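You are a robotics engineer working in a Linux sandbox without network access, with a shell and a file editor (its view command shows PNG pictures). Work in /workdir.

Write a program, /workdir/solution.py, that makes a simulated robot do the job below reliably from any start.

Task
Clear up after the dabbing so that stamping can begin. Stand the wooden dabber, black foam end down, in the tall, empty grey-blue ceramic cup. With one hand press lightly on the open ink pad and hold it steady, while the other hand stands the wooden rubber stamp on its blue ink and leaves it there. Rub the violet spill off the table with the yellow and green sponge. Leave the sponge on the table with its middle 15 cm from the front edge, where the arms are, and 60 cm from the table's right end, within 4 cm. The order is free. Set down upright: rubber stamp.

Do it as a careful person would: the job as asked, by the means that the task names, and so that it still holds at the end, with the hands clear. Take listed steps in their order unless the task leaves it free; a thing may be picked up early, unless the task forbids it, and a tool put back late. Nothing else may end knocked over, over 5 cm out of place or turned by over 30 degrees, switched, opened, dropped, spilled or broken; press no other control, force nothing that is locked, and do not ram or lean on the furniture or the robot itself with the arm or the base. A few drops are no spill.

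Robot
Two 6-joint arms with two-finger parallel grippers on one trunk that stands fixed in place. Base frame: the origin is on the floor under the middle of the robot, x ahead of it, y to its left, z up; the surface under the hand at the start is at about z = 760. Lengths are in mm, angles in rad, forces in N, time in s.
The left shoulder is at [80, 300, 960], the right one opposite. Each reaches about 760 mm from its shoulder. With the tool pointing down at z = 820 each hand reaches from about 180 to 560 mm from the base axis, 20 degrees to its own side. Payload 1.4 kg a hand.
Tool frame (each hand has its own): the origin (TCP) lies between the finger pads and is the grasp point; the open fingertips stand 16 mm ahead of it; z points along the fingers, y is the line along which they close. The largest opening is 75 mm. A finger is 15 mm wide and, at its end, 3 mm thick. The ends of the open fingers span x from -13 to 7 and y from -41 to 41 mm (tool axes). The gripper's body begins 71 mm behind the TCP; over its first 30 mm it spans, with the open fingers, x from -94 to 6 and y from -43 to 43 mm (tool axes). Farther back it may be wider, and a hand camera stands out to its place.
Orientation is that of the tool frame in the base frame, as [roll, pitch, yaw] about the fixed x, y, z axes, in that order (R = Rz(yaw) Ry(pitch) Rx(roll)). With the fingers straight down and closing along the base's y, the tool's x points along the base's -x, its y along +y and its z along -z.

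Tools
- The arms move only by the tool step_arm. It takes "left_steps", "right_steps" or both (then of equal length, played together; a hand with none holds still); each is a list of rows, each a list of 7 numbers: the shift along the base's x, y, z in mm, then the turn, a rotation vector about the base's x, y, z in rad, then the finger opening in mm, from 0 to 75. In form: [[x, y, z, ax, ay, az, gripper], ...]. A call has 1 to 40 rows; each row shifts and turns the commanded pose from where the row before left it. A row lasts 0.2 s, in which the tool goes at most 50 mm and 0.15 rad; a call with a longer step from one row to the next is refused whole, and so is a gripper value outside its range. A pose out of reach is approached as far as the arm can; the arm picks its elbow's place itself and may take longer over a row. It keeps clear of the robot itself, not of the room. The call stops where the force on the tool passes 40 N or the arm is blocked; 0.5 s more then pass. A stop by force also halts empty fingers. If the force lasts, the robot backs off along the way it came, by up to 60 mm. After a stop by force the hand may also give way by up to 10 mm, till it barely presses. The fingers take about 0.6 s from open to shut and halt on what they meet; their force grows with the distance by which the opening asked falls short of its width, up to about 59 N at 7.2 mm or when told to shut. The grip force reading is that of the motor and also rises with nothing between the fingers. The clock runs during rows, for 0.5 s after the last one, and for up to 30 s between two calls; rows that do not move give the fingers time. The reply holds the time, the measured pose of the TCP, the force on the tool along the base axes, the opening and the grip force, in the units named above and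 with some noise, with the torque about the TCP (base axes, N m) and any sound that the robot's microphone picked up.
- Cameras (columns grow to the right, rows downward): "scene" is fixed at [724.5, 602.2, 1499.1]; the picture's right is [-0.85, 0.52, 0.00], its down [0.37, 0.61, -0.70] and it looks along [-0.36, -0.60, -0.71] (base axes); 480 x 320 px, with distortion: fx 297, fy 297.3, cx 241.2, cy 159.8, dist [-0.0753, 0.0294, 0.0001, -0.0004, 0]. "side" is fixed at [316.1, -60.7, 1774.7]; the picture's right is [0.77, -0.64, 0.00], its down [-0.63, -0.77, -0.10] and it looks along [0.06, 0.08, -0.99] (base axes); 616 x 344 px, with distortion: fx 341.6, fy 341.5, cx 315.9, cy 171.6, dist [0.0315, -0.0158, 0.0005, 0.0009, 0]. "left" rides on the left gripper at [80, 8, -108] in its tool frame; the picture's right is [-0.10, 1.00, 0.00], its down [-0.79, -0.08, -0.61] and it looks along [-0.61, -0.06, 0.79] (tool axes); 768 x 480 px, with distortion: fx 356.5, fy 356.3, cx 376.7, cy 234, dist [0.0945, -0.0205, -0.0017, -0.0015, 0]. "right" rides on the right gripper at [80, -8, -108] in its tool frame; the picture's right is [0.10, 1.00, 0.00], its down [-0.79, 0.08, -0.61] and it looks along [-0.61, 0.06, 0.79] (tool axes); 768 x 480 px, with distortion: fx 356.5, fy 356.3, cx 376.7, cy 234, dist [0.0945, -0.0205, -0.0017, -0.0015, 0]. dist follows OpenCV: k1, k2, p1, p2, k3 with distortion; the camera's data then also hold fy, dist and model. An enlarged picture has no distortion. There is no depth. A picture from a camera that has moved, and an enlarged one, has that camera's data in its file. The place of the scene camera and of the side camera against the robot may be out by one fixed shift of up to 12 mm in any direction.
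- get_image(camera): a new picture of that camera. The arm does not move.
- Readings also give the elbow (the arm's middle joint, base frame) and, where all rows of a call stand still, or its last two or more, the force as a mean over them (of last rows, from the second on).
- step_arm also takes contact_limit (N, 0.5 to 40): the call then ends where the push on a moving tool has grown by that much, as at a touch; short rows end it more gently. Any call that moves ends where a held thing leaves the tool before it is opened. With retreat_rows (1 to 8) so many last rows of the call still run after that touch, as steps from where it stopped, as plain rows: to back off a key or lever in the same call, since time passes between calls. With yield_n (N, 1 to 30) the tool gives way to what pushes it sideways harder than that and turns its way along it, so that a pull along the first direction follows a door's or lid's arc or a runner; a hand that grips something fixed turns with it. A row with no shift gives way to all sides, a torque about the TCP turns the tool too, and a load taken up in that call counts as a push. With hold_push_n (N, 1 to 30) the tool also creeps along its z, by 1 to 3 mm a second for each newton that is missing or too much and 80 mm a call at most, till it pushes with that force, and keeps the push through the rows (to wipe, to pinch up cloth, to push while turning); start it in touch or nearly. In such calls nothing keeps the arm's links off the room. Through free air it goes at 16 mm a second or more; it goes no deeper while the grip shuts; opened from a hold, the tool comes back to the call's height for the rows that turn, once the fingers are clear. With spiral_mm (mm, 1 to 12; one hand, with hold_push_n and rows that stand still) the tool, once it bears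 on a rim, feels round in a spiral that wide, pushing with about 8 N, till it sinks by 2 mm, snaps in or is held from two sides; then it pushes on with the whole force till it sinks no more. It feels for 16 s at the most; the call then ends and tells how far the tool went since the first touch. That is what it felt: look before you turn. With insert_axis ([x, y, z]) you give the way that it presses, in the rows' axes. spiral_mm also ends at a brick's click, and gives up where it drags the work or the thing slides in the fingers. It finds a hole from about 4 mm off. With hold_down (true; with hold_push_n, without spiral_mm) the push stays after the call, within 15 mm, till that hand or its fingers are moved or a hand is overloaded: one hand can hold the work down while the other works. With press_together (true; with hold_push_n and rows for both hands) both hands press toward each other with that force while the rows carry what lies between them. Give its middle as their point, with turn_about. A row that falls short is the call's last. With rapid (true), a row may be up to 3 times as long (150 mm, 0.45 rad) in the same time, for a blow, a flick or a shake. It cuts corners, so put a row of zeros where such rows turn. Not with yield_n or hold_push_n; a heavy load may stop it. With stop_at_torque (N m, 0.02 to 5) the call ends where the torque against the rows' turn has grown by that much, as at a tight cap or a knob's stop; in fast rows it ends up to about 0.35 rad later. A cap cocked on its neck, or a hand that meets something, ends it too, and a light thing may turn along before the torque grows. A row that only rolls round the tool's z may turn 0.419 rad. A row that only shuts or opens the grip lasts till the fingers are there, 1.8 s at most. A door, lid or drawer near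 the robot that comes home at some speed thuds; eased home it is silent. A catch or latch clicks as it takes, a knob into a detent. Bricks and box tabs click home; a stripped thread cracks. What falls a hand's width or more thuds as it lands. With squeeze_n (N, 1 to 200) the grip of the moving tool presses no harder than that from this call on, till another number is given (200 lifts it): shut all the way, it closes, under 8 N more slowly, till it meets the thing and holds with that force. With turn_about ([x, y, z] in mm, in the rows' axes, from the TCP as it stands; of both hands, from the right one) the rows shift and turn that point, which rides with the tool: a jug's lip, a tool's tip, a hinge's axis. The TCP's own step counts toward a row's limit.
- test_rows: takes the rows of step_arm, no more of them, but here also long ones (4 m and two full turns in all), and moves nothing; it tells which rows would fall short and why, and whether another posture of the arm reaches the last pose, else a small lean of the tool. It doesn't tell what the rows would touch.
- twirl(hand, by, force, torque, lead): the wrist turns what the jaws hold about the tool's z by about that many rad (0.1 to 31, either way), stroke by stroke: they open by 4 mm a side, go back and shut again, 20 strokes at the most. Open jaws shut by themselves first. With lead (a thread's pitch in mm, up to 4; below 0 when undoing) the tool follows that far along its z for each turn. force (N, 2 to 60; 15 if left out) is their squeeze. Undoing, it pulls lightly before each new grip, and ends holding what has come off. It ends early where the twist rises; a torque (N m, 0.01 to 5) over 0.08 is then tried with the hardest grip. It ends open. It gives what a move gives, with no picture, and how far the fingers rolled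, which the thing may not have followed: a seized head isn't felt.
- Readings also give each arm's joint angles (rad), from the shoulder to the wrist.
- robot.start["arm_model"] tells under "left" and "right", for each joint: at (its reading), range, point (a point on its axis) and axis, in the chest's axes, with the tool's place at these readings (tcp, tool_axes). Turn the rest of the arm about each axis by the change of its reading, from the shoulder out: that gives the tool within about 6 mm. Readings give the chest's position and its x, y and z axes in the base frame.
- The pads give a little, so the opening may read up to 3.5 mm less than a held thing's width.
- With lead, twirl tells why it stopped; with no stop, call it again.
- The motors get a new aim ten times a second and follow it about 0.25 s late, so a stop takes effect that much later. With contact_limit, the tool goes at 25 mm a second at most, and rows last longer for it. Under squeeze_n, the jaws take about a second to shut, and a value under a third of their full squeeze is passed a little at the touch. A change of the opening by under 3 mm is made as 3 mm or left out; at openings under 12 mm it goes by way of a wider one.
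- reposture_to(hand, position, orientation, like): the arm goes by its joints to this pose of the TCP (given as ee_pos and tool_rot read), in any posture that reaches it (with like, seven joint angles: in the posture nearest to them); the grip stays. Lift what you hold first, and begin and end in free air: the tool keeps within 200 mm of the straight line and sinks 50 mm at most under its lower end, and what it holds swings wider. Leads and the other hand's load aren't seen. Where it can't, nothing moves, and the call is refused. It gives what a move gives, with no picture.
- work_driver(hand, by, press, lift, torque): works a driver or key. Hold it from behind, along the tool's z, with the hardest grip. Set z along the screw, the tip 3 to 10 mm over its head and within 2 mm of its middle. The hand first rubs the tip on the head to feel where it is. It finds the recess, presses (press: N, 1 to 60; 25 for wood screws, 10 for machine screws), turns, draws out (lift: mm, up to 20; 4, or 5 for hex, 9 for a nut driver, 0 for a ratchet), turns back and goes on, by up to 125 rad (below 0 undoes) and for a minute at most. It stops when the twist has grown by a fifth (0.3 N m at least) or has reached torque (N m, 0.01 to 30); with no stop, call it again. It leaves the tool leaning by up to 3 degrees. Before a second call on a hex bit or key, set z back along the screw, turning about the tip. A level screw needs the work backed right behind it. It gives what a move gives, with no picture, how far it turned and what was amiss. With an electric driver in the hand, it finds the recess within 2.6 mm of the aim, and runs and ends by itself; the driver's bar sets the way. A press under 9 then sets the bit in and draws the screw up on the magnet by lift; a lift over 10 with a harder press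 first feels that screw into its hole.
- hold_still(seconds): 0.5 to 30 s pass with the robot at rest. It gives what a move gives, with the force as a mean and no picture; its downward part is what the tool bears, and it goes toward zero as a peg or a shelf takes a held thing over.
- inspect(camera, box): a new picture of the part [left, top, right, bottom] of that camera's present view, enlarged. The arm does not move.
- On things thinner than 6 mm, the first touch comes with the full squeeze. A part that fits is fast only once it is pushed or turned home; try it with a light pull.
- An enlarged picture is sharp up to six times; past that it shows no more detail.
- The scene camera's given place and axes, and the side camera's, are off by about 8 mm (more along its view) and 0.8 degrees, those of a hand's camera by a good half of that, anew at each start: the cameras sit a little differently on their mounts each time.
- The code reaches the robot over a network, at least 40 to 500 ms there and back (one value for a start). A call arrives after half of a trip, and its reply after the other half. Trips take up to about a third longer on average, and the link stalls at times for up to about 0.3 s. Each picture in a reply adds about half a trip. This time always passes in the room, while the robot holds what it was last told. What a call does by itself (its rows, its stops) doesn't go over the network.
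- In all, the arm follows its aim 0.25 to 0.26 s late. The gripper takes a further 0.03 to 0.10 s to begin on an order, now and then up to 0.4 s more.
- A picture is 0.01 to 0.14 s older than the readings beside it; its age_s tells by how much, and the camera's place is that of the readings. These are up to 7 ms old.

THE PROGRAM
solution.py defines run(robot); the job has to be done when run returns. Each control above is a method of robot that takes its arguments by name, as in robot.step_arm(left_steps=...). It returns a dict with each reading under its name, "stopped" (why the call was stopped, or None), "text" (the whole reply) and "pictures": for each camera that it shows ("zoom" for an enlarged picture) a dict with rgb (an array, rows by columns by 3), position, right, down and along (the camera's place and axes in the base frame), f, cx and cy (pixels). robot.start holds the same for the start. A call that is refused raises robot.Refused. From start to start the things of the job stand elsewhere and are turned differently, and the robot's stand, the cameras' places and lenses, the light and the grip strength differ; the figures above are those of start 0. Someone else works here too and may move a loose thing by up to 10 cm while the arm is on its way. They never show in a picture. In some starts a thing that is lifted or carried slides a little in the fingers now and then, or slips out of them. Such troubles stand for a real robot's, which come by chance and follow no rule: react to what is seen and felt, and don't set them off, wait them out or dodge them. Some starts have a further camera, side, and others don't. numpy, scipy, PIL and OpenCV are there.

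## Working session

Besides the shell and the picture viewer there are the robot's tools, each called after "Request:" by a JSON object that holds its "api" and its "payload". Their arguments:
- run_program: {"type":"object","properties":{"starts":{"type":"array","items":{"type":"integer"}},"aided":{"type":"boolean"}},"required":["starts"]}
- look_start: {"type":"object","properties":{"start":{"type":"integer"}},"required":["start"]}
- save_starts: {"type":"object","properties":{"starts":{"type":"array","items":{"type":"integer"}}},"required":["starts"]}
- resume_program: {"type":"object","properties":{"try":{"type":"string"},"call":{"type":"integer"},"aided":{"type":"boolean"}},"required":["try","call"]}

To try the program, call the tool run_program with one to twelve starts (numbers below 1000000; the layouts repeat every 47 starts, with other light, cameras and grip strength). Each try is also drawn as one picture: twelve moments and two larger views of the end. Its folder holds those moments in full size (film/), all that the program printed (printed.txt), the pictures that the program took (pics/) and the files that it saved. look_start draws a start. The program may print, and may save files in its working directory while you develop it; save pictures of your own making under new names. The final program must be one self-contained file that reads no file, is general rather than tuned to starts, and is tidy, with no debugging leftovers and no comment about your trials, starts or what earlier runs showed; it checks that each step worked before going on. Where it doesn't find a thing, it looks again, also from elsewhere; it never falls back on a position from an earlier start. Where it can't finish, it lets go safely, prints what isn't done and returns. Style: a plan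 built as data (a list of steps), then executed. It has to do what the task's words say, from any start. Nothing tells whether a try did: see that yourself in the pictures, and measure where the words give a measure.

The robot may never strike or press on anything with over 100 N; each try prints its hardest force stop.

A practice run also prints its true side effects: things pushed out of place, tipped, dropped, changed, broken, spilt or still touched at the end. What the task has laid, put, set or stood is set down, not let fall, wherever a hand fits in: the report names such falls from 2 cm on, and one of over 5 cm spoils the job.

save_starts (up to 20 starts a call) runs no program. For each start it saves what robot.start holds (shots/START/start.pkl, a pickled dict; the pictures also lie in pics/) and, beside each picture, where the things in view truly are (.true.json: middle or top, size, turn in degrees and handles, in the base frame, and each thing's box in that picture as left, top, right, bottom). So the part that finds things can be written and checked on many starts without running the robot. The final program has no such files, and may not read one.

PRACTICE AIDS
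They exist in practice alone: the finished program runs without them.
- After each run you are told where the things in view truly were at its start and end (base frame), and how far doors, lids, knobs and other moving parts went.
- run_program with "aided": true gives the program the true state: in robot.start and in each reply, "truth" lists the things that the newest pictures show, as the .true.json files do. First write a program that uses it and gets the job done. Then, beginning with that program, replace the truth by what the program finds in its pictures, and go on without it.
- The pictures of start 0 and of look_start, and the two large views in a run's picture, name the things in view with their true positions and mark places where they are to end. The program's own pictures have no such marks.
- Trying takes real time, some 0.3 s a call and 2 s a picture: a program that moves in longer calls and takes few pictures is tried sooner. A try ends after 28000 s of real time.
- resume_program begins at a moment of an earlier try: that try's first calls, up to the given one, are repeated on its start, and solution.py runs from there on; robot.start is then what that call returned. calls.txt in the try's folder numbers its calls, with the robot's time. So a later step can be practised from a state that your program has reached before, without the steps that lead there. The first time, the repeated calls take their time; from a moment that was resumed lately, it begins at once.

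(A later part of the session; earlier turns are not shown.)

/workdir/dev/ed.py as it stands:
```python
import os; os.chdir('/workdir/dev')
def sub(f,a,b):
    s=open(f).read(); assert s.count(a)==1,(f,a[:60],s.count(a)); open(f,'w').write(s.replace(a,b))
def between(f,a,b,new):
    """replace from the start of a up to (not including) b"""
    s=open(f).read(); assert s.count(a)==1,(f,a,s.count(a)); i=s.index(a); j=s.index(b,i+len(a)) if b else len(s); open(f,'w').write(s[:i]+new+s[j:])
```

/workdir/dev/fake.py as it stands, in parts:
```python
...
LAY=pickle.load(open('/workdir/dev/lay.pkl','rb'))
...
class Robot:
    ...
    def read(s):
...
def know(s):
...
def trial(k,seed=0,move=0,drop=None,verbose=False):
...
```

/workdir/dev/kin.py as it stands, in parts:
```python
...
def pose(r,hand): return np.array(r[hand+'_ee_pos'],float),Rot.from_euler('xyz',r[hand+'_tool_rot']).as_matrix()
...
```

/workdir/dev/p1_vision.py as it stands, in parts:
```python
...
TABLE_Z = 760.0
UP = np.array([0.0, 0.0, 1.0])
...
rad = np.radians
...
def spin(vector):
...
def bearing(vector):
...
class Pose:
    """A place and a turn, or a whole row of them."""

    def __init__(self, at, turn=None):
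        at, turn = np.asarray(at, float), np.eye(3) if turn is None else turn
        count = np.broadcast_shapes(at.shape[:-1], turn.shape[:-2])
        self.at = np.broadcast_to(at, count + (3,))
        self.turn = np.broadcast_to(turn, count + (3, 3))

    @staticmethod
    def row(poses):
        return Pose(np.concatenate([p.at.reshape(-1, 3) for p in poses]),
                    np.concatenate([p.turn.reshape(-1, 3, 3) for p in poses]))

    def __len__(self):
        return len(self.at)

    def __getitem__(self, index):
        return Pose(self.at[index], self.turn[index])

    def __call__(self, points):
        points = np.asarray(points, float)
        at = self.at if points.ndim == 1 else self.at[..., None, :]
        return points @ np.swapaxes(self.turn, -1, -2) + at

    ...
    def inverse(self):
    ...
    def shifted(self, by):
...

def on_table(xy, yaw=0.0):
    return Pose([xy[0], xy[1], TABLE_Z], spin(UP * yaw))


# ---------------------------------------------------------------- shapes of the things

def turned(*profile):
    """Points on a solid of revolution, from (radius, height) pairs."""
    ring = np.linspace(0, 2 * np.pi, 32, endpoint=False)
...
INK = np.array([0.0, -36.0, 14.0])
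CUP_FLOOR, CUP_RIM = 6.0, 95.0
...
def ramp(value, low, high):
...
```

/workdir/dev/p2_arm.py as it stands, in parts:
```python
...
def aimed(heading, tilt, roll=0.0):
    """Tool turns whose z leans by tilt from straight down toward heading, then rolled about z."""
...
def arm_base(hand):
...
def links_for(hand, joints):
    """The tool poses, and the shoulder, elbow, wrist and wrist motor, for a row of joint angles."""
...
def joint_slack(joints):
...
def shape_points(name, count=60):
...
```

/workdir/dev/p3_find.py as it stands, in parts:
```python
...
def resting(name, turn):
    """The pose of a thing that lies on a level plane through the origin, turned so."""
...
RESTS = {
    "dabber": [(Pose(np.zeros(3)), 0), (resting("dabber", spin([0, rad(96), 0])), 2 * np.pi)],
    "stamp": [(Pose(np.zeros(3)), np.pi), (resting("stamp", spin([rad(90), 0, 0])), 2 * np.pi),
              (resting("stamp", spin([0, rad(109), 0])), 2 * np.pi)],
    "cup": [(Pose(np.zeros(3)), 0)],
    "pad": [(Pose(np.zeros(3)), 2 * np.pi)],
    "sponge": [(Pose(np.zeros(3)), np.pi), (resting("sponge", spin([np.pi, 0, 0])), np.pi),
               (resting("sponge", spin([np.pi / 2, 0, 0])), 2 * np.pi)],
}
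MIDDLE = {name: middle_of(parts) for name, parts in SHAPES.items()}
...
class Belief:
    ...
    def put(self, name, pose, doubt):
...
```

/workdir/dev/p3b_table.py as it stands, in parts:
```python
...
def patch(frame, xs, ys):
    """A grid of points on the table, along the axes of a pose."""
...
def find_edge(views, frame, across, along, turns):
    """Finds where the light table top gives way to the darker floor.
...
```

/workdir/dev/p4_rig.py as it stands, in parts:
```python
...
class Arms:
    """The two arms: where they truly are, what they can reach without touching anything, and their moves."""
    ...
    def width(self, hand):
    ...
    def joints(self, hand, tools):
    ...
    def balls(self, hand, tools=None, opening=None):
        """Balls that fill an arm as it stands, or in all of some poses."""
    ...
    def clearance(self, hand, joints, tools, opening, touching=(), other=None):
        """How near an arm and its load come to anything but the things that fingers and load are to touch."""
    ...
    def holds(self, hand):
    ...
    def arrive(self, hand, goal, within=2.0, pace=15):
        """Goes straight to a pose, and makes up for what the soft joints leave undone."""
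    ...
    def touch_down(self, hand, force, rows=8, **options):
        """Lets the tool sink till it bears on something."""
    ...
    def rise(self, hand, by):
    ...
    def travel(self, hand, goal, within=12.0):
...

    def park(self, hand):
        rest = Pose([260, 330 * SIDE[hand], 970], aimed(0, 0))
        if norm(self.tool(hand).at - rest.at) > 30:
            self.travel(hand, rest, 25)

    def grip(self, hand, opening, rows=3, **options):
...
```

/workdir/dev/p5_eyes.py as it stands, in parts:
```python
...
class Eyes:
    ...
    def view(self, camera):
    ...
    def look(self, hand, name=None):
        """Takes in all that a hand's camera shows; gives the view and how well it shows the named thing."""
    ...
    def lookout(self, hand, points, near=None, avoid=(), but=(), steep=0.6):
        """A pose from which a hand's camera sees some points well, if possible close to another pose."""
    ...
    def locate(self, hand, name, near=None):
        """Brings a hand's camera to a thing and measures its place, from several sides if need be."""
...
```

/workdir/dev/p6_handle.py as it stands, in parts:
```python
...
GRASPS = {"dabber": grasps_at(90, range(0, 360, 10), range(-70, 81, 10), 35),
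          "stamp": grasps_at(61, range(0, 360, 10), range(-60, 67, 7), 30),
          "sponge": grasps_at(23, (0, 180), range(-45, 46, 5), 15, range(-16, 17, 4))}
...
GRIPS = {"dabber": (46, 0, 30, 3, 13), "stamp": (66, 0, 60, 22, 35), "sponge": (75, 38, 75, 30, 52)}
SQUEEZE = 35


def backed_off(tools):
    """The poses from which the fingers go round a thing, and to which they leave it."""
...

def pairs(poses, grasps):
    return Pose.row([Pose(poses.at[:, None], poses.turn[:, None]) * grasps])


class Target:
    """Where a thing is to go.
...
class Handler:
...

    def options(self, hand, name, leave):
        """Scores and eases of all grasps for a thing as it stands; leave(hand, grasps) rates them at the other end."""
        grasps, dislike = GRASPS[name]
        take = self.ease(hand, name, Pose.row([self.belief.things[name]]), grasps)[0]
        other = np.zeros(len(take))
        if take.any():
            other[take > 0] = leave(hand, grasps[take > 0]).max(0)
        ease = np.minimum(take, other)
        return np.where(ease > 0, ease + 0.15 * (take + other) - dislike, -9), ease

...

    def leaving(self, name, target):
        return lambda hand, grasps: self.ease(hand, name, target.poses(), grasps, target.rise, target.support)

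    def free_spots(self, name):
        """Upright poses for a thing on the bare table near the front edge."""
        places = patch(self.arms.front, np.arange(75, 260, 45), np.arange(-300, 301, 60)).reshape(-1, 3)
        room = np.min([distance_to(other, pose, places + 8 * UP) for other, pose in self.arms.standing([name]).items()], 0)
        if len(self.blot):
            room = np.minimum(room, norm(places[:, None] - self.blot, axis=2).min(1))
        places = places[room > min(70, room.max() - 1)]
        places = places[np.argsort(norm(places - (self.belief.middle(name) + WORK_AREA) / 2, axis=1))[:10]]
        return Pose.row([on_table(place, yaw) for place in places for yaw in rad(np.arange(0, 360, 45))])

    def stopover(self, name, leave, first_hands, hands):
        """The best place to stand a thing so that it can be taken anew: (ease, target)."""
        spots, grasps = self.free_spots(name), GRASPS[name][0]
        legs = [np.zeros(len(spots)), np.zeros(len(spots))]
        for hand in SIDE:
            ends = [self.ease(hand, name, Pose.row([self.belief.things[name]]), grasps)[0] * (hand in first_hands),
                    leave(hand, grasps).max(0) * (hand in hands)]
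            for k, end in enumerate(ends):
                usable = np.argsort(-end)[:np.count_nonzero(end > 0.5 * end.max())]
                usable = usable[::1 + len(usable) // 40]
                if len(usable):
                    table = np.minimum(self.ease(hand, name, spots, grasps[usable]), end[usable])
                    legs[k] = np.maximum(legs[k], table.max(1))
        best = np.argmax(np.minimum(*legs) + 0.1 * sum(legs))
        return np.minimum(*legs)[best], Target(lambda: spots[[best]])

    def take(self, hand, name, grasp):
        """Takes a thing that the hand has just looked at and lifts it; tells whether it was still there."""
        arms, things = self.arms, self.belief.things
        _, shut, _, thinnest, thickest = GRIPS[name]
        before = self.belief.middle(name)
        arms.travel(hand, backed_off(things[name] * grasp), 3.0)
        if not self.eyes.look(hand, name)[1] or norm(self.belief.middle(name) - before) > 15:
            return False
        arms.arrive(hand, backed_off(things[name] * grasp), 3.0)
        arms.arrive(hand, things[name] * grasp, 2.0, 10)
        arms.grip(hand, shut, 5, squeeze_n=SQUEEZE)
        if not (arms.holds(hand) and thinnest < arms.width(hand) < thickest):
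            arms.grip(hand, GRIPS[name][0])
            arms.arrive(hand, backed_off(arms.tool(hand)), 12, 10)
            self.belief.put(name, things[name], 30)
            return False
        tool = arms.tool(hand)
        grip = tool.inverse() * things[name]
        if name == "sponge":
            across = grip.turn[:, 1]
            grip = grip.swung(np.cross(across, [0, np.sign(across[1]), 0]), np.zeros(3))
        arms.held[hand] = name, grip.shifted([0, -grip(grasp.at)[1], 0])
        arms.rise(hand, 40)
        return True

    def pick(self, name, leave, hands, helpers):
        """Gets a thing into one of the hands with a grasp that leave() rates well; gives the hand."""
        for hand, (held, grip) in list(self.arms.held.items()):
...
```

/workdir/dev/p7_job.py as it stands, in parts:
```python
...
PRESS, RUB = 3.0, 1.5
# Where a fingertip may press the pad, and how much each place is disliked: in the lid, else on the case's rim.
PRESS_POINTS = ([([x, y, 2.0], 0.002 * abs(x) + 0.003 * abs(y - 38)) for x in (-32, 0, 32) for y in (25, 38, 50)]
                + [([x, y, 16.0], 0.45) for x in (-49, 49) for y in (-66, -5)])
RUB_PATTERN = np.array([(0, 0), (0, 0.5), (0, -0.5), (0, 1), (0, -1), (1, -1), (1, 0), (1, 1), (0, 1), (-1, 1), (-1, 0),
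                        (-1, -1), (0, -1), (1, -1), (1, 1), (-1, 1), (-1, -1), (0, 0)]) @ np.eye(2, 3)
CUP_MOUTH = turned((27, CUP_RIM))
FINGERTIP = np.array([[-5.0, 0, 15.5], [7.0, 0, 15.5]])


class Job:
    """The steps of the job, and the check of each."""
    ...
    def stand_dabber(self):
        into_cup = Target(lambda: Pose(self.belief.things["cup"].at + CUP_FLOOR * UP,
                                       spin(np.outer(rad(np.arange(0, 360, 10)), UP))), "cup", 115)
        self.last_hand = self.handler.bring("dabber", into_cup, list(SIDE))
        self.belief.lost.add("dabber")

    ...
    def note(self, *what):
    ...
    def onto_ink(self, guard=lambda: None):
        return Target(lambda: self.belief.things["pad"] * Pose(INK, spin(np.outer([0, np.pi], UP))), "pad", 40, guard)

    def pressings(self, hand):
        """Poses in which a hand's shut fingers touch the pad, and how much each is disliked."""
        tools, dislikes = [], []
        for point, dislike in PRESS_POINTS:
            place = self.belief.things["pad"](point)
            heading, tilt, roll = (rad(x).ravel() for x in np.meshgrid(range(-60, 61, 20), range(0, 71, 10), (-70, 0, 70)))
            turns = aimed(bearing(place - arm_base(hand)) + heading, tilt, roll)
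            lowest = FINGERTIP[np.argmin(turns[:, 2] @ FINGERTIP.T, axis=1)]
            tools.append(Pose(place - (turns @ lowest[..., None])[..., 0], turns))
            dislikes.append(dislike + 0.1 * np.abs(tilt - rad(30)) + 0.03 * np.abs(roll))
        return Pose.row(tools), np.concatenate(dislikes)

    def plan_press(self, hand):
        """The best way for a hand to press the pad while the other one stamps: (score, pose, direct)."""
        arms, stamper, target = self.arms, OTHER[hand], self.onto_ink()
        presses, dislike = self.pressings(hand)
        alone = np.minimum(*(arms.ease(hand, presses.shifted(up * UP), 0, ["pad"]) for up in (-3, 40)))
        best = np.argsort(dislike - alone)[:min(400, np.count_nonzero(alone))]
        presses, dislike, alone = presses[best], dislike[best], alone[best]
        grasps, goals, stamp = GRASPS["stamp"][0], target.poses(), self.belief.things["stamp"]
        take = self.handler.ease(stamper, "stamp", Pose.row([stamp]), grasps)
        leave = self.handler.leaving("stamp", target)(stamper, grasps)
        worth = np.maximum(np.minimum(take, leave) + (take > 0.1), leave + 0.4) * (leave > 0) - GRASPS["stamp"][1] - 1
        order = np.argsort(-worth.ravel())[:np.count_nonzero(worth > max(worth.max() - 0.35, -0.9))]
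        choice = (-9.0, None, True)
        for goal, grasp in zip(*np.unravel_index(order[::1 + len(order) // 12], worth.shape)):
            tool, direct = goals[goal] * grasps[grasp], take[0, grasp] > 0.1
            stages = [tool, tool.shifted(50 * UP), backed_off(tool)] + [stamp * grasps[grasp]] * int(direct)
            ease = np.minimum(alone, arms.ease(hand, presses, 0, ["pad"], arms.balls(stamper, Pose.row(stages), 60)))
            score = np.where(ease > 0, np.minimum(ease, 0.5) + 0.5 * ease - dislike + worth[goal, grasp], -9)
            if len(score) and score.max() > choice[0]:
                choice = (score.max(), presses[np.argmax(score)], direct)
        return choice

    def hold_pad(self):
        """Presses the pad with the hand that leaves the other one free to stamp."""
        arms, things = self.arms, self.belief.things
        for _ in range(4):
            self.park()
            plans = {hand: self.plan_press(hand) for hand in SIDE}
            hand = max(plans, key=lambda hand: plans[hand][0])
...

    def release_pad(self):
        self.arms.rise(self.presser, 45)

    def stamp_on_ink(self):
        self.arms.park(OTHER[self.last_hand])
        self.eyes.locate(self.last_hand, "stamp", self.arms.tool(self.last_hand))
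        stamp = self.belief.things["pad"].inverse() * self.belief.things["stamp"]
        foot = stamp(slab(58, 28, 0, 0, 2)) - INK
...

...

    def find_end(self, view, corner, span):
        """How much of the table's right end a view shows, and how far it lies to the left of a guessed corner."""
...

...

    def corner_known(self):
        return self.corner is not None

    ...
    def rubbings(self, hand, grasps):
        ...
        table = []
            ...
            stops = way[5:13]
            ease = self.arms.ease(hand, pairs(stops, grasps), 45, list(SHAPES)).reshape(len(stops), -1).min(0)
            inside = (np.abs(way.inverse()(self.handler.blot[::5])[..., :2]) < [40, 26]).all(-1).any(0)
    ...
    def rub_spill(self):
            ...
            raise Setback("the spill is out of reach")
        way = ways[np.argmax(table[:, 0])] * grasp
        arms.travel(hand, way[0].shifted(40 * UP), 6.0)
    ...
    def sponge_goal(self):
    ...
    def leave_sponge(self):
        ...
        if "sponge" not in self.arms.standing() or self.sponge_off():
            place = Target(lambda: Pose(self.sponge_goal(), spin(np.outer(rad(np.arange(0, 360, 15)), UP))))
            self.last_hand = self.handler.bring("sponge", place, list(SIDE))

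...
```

```bash
cd /workdir/dev; python3 - <<'EOF'
from ed import *
between('p7_job.py','# Where a fingertip may press','RUB_PATTERN','''# Where a fingertip may press the pad, and how much each place is disliked: in the lid, else at the case's corners.
PRESS_POINTS = ([([x, y, 2.0], 0.002 * abs(x) + 0.003 * abs(y - 38)) for x in (-32, 0, 32) for y in (25, 38, 50)]
                + [([x, y, 16.0], 0.45) for x in (-46, 46) for y in (-63, -6)])
''')
between('p7_job.py','    def pressings(','    def hold_pad(','''    def pressings(self, hand):
        """Poses in which a hand's shut fingers touch the pad, and how much each is disliked."""
        heading, tilt, roll = (rad(x).ravel() for x in np.meshgrid(range(-60, 61, 15), range(0, 78, 7), range(-90, 91, 45)))
        tools, dislikes = [], []
        for point, dislike in PRESS_POINTS:
            place = self.belief.things["pad"](point)
            turns = aimed(bearing(place - arm_base(hand)) + heading, tilt, roll)
            lowest = FINGERTIP[np.argmin(turns[:, 2] @ FINGERTIP.T, axis=1)]
            tools.append(Pose(place - (turns @ lowest[..., None])[..., 0], turns))
            dislikes.append(dislike + 0.1 * np.abs(tilt - rad(30)) + 0.03 * np.abs(roll))
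        return Pose.row(tools), np.concatenate(dislikes)

    def stampings(self, hand):
        """Good ways for a hand to stand the stamp on the ink: (worth, stamp's pose there, grasp, direct)."""
        grasps, dislike = GRASPS["stamp"]
        target = self.onto_ink()
        take = self.handler.ease(hand, "stamp", Pose.row([self.belief.things["stamp"]]), grasps)
        leave = self.handler.leaving("stamp", target)(hand, grasps)
        worth = np.where(leave > 0, np.maximum(np.minimum(take, leave) + (take > 0.1), leave + 0.4) - dislike - 1, -9)
        order = np.argsort(-worth.ravel())[:np.count_nonzero(worth > max(worth.max() - 0.45, -2))]
        return [(worth[goal, k], target.poses()[goal], grasps[k], take[0, k] > 0.1)
                for goal, k in zip(*np.unravel_index(order[::1 + len(order) // 20], worth.shape))]

    def plan_press(self, hand):
        """The best way for a hand to press the pad while the other one stamps: (score, pose, direct)."""
        arms, stamper = self.arms, OTHER[hand]
        presses, dislike = self.pressings(hand)
        stamp = self.belief.things["pad"](INK + shape_points("stamp", 120))
        alone = np.minimum(*(arms.ease(hand, presses.shifted(up * UP), 0, ["pad"], (stamp, np.full(len(stamp), -10.0)))
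                             for up in (-3, 40)))
        best = np.argsort(dislike - alone)[:np.count_nonzero(alone)]
        best = best[:2000][::1 + min(len(best), 2000) // 500]
        presses, dislike, alone = presses[best], dislike[best], alone[best]
        choice = (-9.0, None, True)
        for worth, goal, grasp, direct in self.stampings(stamper) if len(best) else ():
            tool = goal * grasp
            source = self.belief.things["stamp"] * grasp if direct else arms.rest(stamper)
            stages = Pose.row([tool, tool.shifted(50 * UP), backed_off(tool), source])
            ease = np.minimum(alone, arms.ease(hand, presses, 0, ["pad"], arms.balls(stamper, stages, 60)))
            ends = arms.joints(stamper, Pose.row([source.shifted(70 * UP), tool.shifted(70 * UP)]))
            way = links_for(stamper, np.linspace(*ends, 6)[1:-1])[0]
            free = arms.ease(hand, presses, 0, ["pad"], arms.balls(stamper, way, 30))
            score = np.where(ease > 0, np.minimum(ease, 0.5) + 0.5 * ease + 0.4 * free - dislike + worth, -9)
            if score.max() > choice[0]:
                choice = (score.max(), presses[np.argmax(score)], direct)
        return choice

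''')
sub('p4_rig.py','''    def park(self, hand):
        rest = Pose([260, 330 * SIDE[hand], 970], aimed(0, 0))
        if norm(self.tool(hand).at - rest.at) > 30:
            self.travel(hand, rest, 25)
''','''    @staticmethod
    def rest(hand):
        return Pose([260, 330 * SIDE[hand], 970], aimed(0, 0))

    def park(self, hand):
        if norm(self.tool(hand).at - self.rest(hand).at) > 30:
            self.travel(hand, self.rest(hand), 25)
''')
sub('p7_job.py','''    def release_pad(self):
        self.arms.rise(self.presser, 45)

    def stamp_on_ink(self):
        self.arms.park(OTHER[self.last_hand])
''','''    def release_pad(self):
        self.arms.park(OTHER[self.presser])
        self.arms.rise(self.presser, 40)

    def stamp_on_ink(self):
        self.park()
''')
sub('p7_job.py','''        self.eyes.locate(self.last_hand, "stamp", self.arms.tool(self.last_hand))''','''        self.eyes.locate(self.last_hand, "stamp")''')
EOF
export OMP_NUM_THREADS=1 OPENBLAS_NUM_THREADS=1; time python3 fake.py -a 3 5 7 12 15 22 32 40
```

```text
3/0 ++++ t189 cpu3 r1.6[ 56 -69] 
5/0 ++++ t189 cpu4 r1.7[-59 -65] 
7/0 ++-+ t209 cpu5 r1.4[-36  60] the spill is out of reach; rub the spill off
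12/0 +-++ t140 cpu3 l-9.0 l-9.0 l-9.0 the pad cannot be held while the stamp is stood on it; stand the stamp on the held pad
15/0 ++++ t208 cpu5 r1.7[-53 -75] 
22/0 ++++ t194 cpu6 r1.6[-59 -71] 
32/0 ++++ t219 cpu3 r0.2[-53 -71] 
40/0 ++++ t192 cpu5 r1.6[-46  36] 
6 of 8
real	0m22.371s
user	0m37.642s
sys	0m0.714s
```

```bash
cd /workdir/dev; cat > t21.py <<'EOF'
from fake import *
import fake
rng=np.random.default_rng(0)
for k in map(int,sys.argv[1:]):
    R=fake.R=Robot(LAY[k],rng); R.T={h:Arms.rest(h) for h in SIDE}; R.start=R.read(); job=Job(R); know(job.eyes); A=job.arms; A.front=R.front; del job.belief.things['dabber']
    for hand in SIDE:
        o=''
        for point,_ in PRESS_POINTS[::2][:5]+PRESS_POINTS[9:]:
            place=job.belief.things['pad'](point); n=6000
            H,Tl,Ro=rng.uniform(-1,1,n),rng.uniform(0,1.55,n),rng.uniform(-2,2,n)
            turns=aimed(bearing(place-arm_base(hand))+H,Tl,Ro); low=FINGERTIP[np.argmin(turns[:,2]@FINGERTIP.T,axis=1)]
            T=Pose(place-(turns@low[...,None])[...,0],turns); J=A.joints(hand,T); sl=joint_slack(J); ok=sl>0
            if not ok.any(): continue
            g=A.clearance(hand,J[ok],T[ok],0,['pad']); e=np.minimum(ramp(sl[ok],0,.25)**.7,ramp(g,3,35)); b=np.argmax(e+1e-3*g)
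            o+='\n   %s e%.2f gap%d sl%.2f htr%s'%(point[:2],e[b],g[b],sl[ok][b],np.degrees([H[ok][b],Tl[ok][b],Ro[ok][b]]).round())
        st=job.stampings(OTHER[hand]); print(k,hand,'presses; stamper worth',max([s[0] for s in st],default=None),o if st else '')
EOF
python3 t21.py 12 32
```

```text
12 left presses; stamper worth None 
12 right presses; stamper worth 0.9345501530502127 
   [32, 25] e0.00 gap-34 sl0.03 htr[ 15.  76. -79.]
   [-46, -63] e0.77 gap27 sl0.18 htr[-33.  64.  82.]
   [46, -63] e0.90 gap31 sl0.30 htr[-26.  65. -70.]
   [46, -6] e0.00 gap-11 sl0.07 htr[ -7.  64. -13.]
32 left presses; stamper worth None 
32 right presses; stamper worth 0.8448308820699657 
   [-46, -63] e0.90 gap31 sl0.33 htr[-14.  61. -61.]
   [-46, -6] e0.57 gap21 sl0.13 htr[-5. 65. 63.]
   [46, -63] e0.00 gap-17 sl0.11 htr[  5.  87. -69.]
```

```bash
cd /workdir/dev; cat > t22.py <<'EOF'
from fake import *
import fake
rng=np.random.default_rng(0)
for k in map(int,sys.argv[1:]):
    R=fake.R=Robot(LAY[k],rng); R.T={h:Arms.rest(h) for h in SIDE}; R.start=R.read(); job=Job(R); know(job.eyes); A=job.arms; A.front=R.front; del job.belief.things['dabber']
    hand,st='right','left'
    P,dis=job.pressings(hand); stamp=job.belief.things['pad'](INK+shape_points('stamp',120))
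    a0=np.minimum(*(A.ease(hand,P.shifted(u*UP),0,['pad']) for u in(-3,40)))
    al=np.minimum(*(A.ease(hand,P.shifted(u*UP),0,['pad'],(stamp,np.full(120,-10.))) for u in(-3,40)))
    print(k,'presses',(a0>0).sum(),a0.max().round(2),(al>0).sum(),al.max().round(2))
    G=GRASPS['stamp'][0]; tg=job.onto_ink(); lv=job.handler.leaving('stamp',tg)(st,G)[0]; print('stampings',(lv>0).sum(),lv.max())
    S=tg.poses()[0]*G[lv>0]; lv=lv[lv>0]; out=[]
    for i in np.flatnonzero(a0>0):
        b=A.balls(hand,P[[i]],0)
        e=np.min([A.ease(st,x,60,['pad','stamp'],b) for x in(S,S.shifted(50*UP),backed_off(S))],0); j=np.argmax(e)
        out.append((min(e[j],a0[i]),e[j],a0[i],al[i],job.belief.things['pad'].inverse()(P[i].at).round(),Rotation.from_matrix(P[i].turn).as_euler('ZYZ',degrees=True).round(),Rotation.from_matrix(S[j].turn).as_euler('ZYZ',degrees=True).round()))
    for o in sorted(out,key=lambda o:-o[0])[:4]: print('  ',np.round(o[:4],2).tolist(),*o[4:])
EOF
python3 t22.py 12 32
```

```text
12 presses 17 0.51 17 0.51
stampings 38 1.0
   [0.44, 0.46, 0.44, 0.44] [ 40. -77.  23.] [  3. 117. -90.] [-43. 135.  -0.]
   [0.32, 0.48, 0.32, 0.32] [-36. -76.  21.] [  9. 110.  90.] [-53. 128.   0.]
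   [0.32, 0.78, 0.32, 0.32] [ 41. -78.  21.] [  3. 110. -90.] [-53. 128.   0.]
   [0.32, 1.0, 0.32, 0.32] [ 45. -79.  21.] [ 18. 110. -90.] [-53. 128.   0.]
32 presses 23 0.82 23 0.65
stampings 19 1.0
   [0.67, 0.83, 0.67, 0.65] [-54. -75.  23.] [ 18. 117. -90.] [-50. 114.   0.]
   [0.51, 0.51, 0.61, 0.61] [-60. -65.  25.] [ 18. 124. -90.] [-50. 121.   0.]
   [0.44, 0.44, 0.52, 0.52] [-53. -71.  29.] [  3. 124.  45.] [-60. 114.  -0.]
   [0.32, 0.71, 0.32, 0.32] [-62. -66.  21.] [ 18. 110. -90.] [-50. 114.   0.]
```

```bash
cd /workdir/dev; python3 - <<'EOF'
from ed import *
sub('p7_job.py','''        best = np.argsort(dislike - alone)[:np.count_nonzero(alone)]
        best = best[:2000][::1 + min(len(best), 2000) // 500]
''','''        best = np.argsort(np.where(alone > 0, dislike - alone, 9))[:min(np.count_nonzero(alone), 2000)]
        best = best[::1 + len(best) // 500]
''')
sub('p7_job.py','''        heading, tilt, roll = (rad(x).ravel() for x in np.meshgrid(range(-60, 61, 15), range(0, 78, 7), range(-90, 91, 45)))
''','''        heading, tilt, roll = rad(np.meshgrid(range(-60, 61, 10), range(0, 73, 6), (-85, -60, 0, 60, 85))).reshape(3, -1)
''')
EOF
cat > t23.py <<'EOF'
from fake import *
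import fake
rb=Job.rubbings
def r2(s,hand,grasps):
    w,t=rb(s,hand,grasps)
    if len(grasps)==1 or True:
        ins=[(np.abs(x.inverse()(s.handler.blot[::5])[..., :2]) < [40, 26]).all(-1).any(0).mean() for x in w]
        sys.__stdout__.write('%s %d %s ins %s\n'%(hand,len(grasps),t.max(1).round(2).tolist(),np.round(min(ins),2)))
    return w,t
Job.rubbings=r2
print(trial(7))
EOF
export OMP_NUM_THREADS=1 OPENBLAS_NUM_THREADS=1; python3 fake.py -a 12 32; python3 t23.py | head -8
```

```text
12/0 ++++ t191 cpu3 r1.3[ 40 -78] 
32/0 ++++ t199 cpu3 r0.3[-59 -69] 
2 of 2
right 97 [0.0, 0.0, 0.0, 0.0, 0.0, 0.0, 0.0, 0.48, 0.96, 0.98, 0.96, 0.96, 0.96, 0.96, 1.0, 0.63, 0.49, 0.49, 0.48, 0.96, 1.0, 0.89, 0.0, 0.0] ins 1.0
right 97 [0.0, 0.0, 0.0, 0.0, 0.0, 0.0, 0.0, 0.48, 0.96, 0.98, 0.96, 0.96, 0.96, 0.96, 1.0, 0.63, 0.49, 0.49, 0.48, 0.96, 1.0, 0.89, 0.0, 0.0] ins 1.0
right 1 [0.0, 0.0, 0.0, 0.0, 0.0, 0.0, 0.0, 0.0, 0.0, 0.0, 0.0, 0.0, 0.0, 0.0, 0.0, 0.0, 0.0, 0.0, 0.0, 0.0, 0.0, 0.0, 0.0, 0.0] ins 1.0
right 86 [0.0, 0.0, 0.0, 0.0, 0.0, 0.0, 0.0, 0.05, 0.94, 0.96, 0.96, 0.96, 0.96, 0.96, 1.0, 0.63, 0.43, 0.49, 0.48, 1.0, 1.0, 0.95, 0.0, 0.0] ins 1.0
right 86 [0.0, 0.0, 0.0, 0.0, 0.0, 0.0, 0.0, 0.05, 0.94, 0.96, 0.96, 0.96, 0.96, 0.96, 1.0, 0.63, 0.43, 0.49, 0.48, 1.0, 1.0, 0.95, 0.0, 0.0] ins 1.0
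right 1 [0.0, 0.0, 0.0, 0.0, 0.0, 0.0, 0.0, 0.0, 0.0, 0.0, 0.0, 0.0, 0.0, 0.0, 0.0, 0.0, 0.0, 0.0, 0.0, 0.0, 0.0, 0.0, 0.0, 0.0] ins 1.0
right 98 [0.0, 0.0, 0.0, 0.0, 0.0, 0.0, 0.0, 0.35, 0.96, 0.98, 0.96, 0.96, 0.96, 0.96, 1.0, 0.63, 0.43, 0.49, 0.48, 1.0, 1.0, 0.95, 0.0, 0.0] ins 1.0
right 98 [0.0, 0.0, 0.0, 0.0, 0.0, 0.0, 0.0, 0.35, 0.96, 0.98, 0.96, 0.96, 0.96, 0.96, 1.0, 0.63, 0.43, 0.49, 0.48, 1.0, 1.0, 0.95, 0.0, 0.0] ins 1.0
```

```bash
cd /workdir/dev; cat > t23.py <<'EOF'
from fake import *
import fake
rb=Job.rubbings
def r2(s,hand,grasps):
    w,t=rb(s,hand,grasps)
    lean=np.degrees(np.arcsin(grasps.turn[:,2,1])); tilt=np.degrees(np.arcsin(grasps.turn[:,2,0]))
    sys.__stdout__.write('%s %s\n'%(hand,[(int(round(a)),int(round(b)),round(float(c),2)) for a,b,c in zip(lean,tilt,t.max(0)) if abs(a)<1 or len(lean)==1]))
    if len(grasps)==1:
        sys.__stdout__.write('%s\n'%(w[14].at[5:13,:2].round().tolist(),))
        T=pairs(w[14][5:13],grasps); J=s.arms.joints(hand,T); sys.__stdout__.write('%s %s\n'%(joint_slack(J).round(2).tolist(),s.arms.clearance(hand,J,T,45,list(SHAPES))))
        sys.exit()
    return w,t
Job.rubbings=r2
print(trial(7))
EOF
python3 t23.py | head -8
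```

```text
right [(0, 5, 0.0), (0, 0, 0.0), (0, -5, 0.0), (0, -10, 0.0), (0, -15, 0.0), (0, -20, 0.0), (0, -25, 0.06), (0, -30, 0.27), (0, -35, 0.49), (0, -40, 0.73), (0, -45, 0.89)]
right [(0, 5, 0.0), (0, 0, 0.0), (0, -5, 0.0), (0, -10, 0.0), (0, -15, 0.0), (0, -20, 0.0), (0, -25, 0.06), (0, -30, 0.27), (0, -35, 0.49), (0, -40, 0.73), (0, -45, 0.89)]
right [(0, 0, 0.0)]
[[464.0, -24.0], [485.0, -60.0], [506.0, -97.0], [506.0, -87.0], [509.0, -72.0], [519.0, -41.0], [497.0, -4.0], [481.0, -14.0]]
[-0.09, -0.04, -0.14, -0.24, -0.24, -0.24, -0.24, -0.24] [ 38.   11.2 -22.  -18.6 -12.2   9.7  44.6  44.6]
```

```bash
cd /workdir/dev; python3 - <<'EOF'
from ed import *
sub('p3_find.py','''    "sponge": [(Pose(np.zeros(3)), np.pi), (resting("sponge", spin([np.pi, 0, 0])), np.pi),
               (resting("sponge", spin([np.pi / 2, 0, 0])), 2 * np.pi)],
''','''    "sponge": [(Pose(np.zeros(3)), np.pi), (resting("sponge", spin([np.pi, 0, 0])), np.pi)],
''')
f='p6_handle.py'
sub(f,'''def pairs(poses, grasps):''','''def seated(name, grasps):
    """The grasps once a thing has settled in the fingers: the sponge turns its flat sides to them."""
    if name != "sponge":
        return grasps
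    across = grasps.turn[..., 1]
    return Pose(grasps.at, spin(np.cross(across, np.sign(across[..., 1:2]) * [0, 1, 0])) @ grasps.turn)


def tip_height(tools):
    """How far the fingertips are above the table."""
    return tools(FINGERTIP)[..., 2].min(-1) - TABLE_Z


def pairs(poses, grasps):''')
sub(f,'SQUEEZE = 35\n','SQUEEZE = 35\nFINGERTIP = np.array([[-5.0, 0, 15.5], [7.0, 0, 15.5]])\n')
sub('p7_job.py','FINGERTIP = np.array([[-5.0, 0, 15.5], [7.0, 0, 15.5]])\n','')
between(f,'    def options(','    def leaving(','''    def face(self, name):
        """How a thing is to rest: upright, but the sponge as it lies."""
        return RESTS[name][int(name == "sponge" and self.belief.things[name].turn[2, 2] < 0)][0]

    def takings(self, hand, name):
        """The grasps for a thing as it rests, with the fingertips above the table; how easy and how disliked each is."""
        pose, (grasps, dislike) = self.belief.things[name], GRASPS[name]
        tools = pose * self.face(name) * grasps
        grasps = pose.inverse() * tools.shifted(np.outer((1 - tip_height(tools)).clip(0, 20), UP))
        return grasps, self.ease(hand, name, Pose.row([pose]), grasps)[0], dislike

    def choose(self, hands, name, leave):
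        """The best way to move a thing, with leave(hand, grasps) to rate the other end: (ease, hand, grasp)."""
        choices = []
        for hand in hands:
            grasps, take, dislike = self.takings(hand, name)
            other = np.zeros(len(take))
            if take.any():
                other[take > 0] = leave(hand, seated(name, grasps[take > 0])).max(0)
            ease = np.minimum(take, other)
            score = np.where(ease > 0, ease + 0.15 * (take + other) - dislike, -9)
            choices.append((score.max(), ease[np.argmax(score)], hand, grasps[np.argmax(score)]))
        return max(choices, key=lambda choice: choice[0])[1:]

''')
sub(f,'''        return Pose.row([on_table(place, yaw) for place in places for yaw in rad(np.arange(0, 360, 45))])
''','''        return Pose.row([on_table(place, yaw) for place in places for yaw in rad(np.arange(0, 360, 45))]) * self.face(name)
''')
between(f,'    def stopover(','    def take(','''    def stopover(self, name, leave, first_hands, hands):
        """The best place to stand a thing so that it can be taken anew: (ease, target)."""
        spots, anew = self.free_spots(name), self.face(name) * GRASPS[name][0]

        def reach(hand, grasps, ease):
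            good = np.argsort(-ease)[:np.count_nonzero(ease > 0.5 * ease.max())]
            good = good[::1 + len(good) // 40]
            return np.minimum(self.ease(hand, name, spots, seated(name, grasps[good])), ease[good]).max(1, initial=0)

        there = np.max([reach(hand, *self.takings(hand, name)[:2]) for hand in first_hands], 0)
        onward = np.max([reach(hand, anew, leave(hand, seated(name, anew)).max(0)) for hand in hands], 0)
        best = np.argmax(np.minimum(there, onward) + 0.1 * (there + onward))
        return min(there[best], onward[best]), Target(lambda: spots[[best]])

''')
between(f,'''        arms.grip(hand, shut, 5, squeeze_n=SQUEEZE)''','    def pick(','''        if tip_height(things[name] * grasp) < 2:
            arms.touch_down(hand, 1.0, 3)
        arms.grip(hand, shut, 5, squeeze_n=SQUEEZE)
        if not (arms.holds(hand) and thinnest < arms.width(hand) < thickest):
            arms.grip(hand, GRIPS[name][0])
            arms.arrive(hand, backed_off(arms.tool(hand)), 12, 10)
            self.belief.put(name, things[name], 30)
            return False
        grip = seated(name, things[name].inverse() * arms.tool(hand)).inverse()
        arms.held[hand] = name, grip.shifted([0, -grip(grasp.at)[1], 0])
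        arms.rise(hand, 40)
        return True

''')
f='p7_job.py'
sub(f,'''        grasps, dislike = GRASPS["stamp"]
        target = self.onto_ink()
        take = self.handler.ease(hand, "stamp", Pose.row([self.belief.things["stamp"]]), grasps)
''','''        grasps, take, dislike = self.handler.takings(hand, "stamp")
        target = self.onto_ink()
''')
sub(f,'grasps[k], take[0, k] > 0.1)','grasps[k], take[k] > 0.1)')
sub(f,'''            ease = self.arms.ease(hand, pairs(stops, grasps), 45''','''            ease = self.arms.ease(hand, pairs(stops * self.handler.face("sponge"), grasps), 45''')
sub(f,'''        way = ways[np.argmax(table[:, 0])] * grasp''','''        way = ways[np.argmax(table[:, 0])] * self.handler.face("sponge") * grasp''')
sub(f,'''            place = Target(lambda: Pose(self.sponge_goal(), spin(np.outer(rad(np.arange(0, 360, 15)), UP))))
''','''            place = Target(lambda: all_round(self.sponge_goal(), 15) * self.handler.face("sponge"))
''')
sub(f,'''        into_cup = Target(lambda: Pose(self.belief.things["cup"].at + CUP_FLOOR * UP,
                                       spin(np.outer(rad(np.arange(0, 360, 10)), UP))), "cup", 115)
''','''        into_cup = Target(lambda: all_round(self.belief.things["cup"].at + CUP_FLOOR * UP, 10), "cup", 115)
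''')
sub(f,'self.belief.things["pad"] * Pose(INK, spin(np.outer([0, np.pi], UP)))','self.belief.things["pad"] * all_round(INK, 180)')
sub('p1_vision.py','''def on_table(xy, yaw=0.0):
    return Pose([xy[0], xy[1], TABLE_Z], spin(UP * yaw))
''','''def on_table(xy, yaw=0.0):
    return Pose([xy[0], xy[1], TABLE_Z], spin(UP * yaw))


def all_round(place, step):
    """Upright poses at a place, turned in steps of so many degrees."""
    return Pose(place, spin(np.outer(rad(np.arange(0, 360, step)), UP)))
''')
sub('p6_handle.py','Pose.row([on_table(place, yaw) for place in places for yaw in rad(np.arange(0, 360, 45))])','Pose.row([all_round(place, 45) for place in places])')
# corner
between(f,'    def find_end(','    def corner_known(','''    def find_end(self, view, corner, span, depth):
        """How much of the table's right end a view shows, and how far it lies to the left of a guessed corner."""
        length, end = find_edge([view], corner * Pose([0, 0, 0], spin(UP * np.pi / 2)), np.arange(-span, span, 3.0),
                                np.arange(-depth, -10, 6.0), rad(np.arange(-6, 7, 1.0)))
        self.note("end", view.camera, length, corner.inverse()(end([0, -70, 0]))[1], end([0, -70, 0]))
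        return length, corner.inverse()(end([0, -70, 0]))[1]

    def follow_edge(self, corner):
        """Takes the right hand's camera along the front edge till it has seen the end twice; gives the corner."""
        tried, shifts = [], []
        self.arms.opening["right"] = 75.0
        while len(tried) < 7 and len(shifts) < 2:
            points = patch(corner, [30, 90], [-20, 20]).reshape(-1, 3)
            tried.append(self.eyes.lookout("right", points, avoid=tried[len(tried) - len(shifts):], steep=0.9))
            self.arms.travel("right", tried[-1])
            length, shift = self.find_end(self.eyes.look("right")[0], corner, 350, 200)
            if length > 35 and abs(shift) < 50:
                shifts.append(shift)
            else:
                corner, shifts = corner * Pose([0, shift if length > 35 else -150, 0]), []
        return corner * Pose([0, np.mean(shifts), 0]) if shifts else None

    def measure_corner(self):
        """Measures the front edge anew, and the right end with a fixed camera that shows it, else with a hand."""
        arms = self.arms
        self.park()
        views = [self.eyes.view(camera) for camera in self.eyes.fixed]
        length, front = find_edge(views, arms.front, np.arange(-60, 60, 2.0), np.arange(-800, 600, 10.0),
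                                  rad(np.arange(-4, 4, 0.2)))
        arms.front = front if length > 300 else arms.front
        self.note("front", length, arms.front.at, np.degrees(arms.front.yaw))
        guess = arms.front * Pose([0, arms.front.inverse()(arm_base("right"))[1] - 520, 0])
        length, shift = max(self.find_end(view, guess, 220, 450) for view in views)
        self.corner = guess * Pose([0, shift, 0]) if length > 140 else self.follow_edge(guess)
        self.note("corner", self.corner and self.corner.at)

'''.replace('self.corner and self.corner.at','self.corner is not None and (self.corner.at, self.sponge_goal())'))
EOF
export OMP_NUM_THREADS=1 OPENBLAS_NUM_THREADS=1; time python3 fake.py
```

```text
47 of 47
real	2m7.145s
user	4m7.314s
sys	0m1.984s
```

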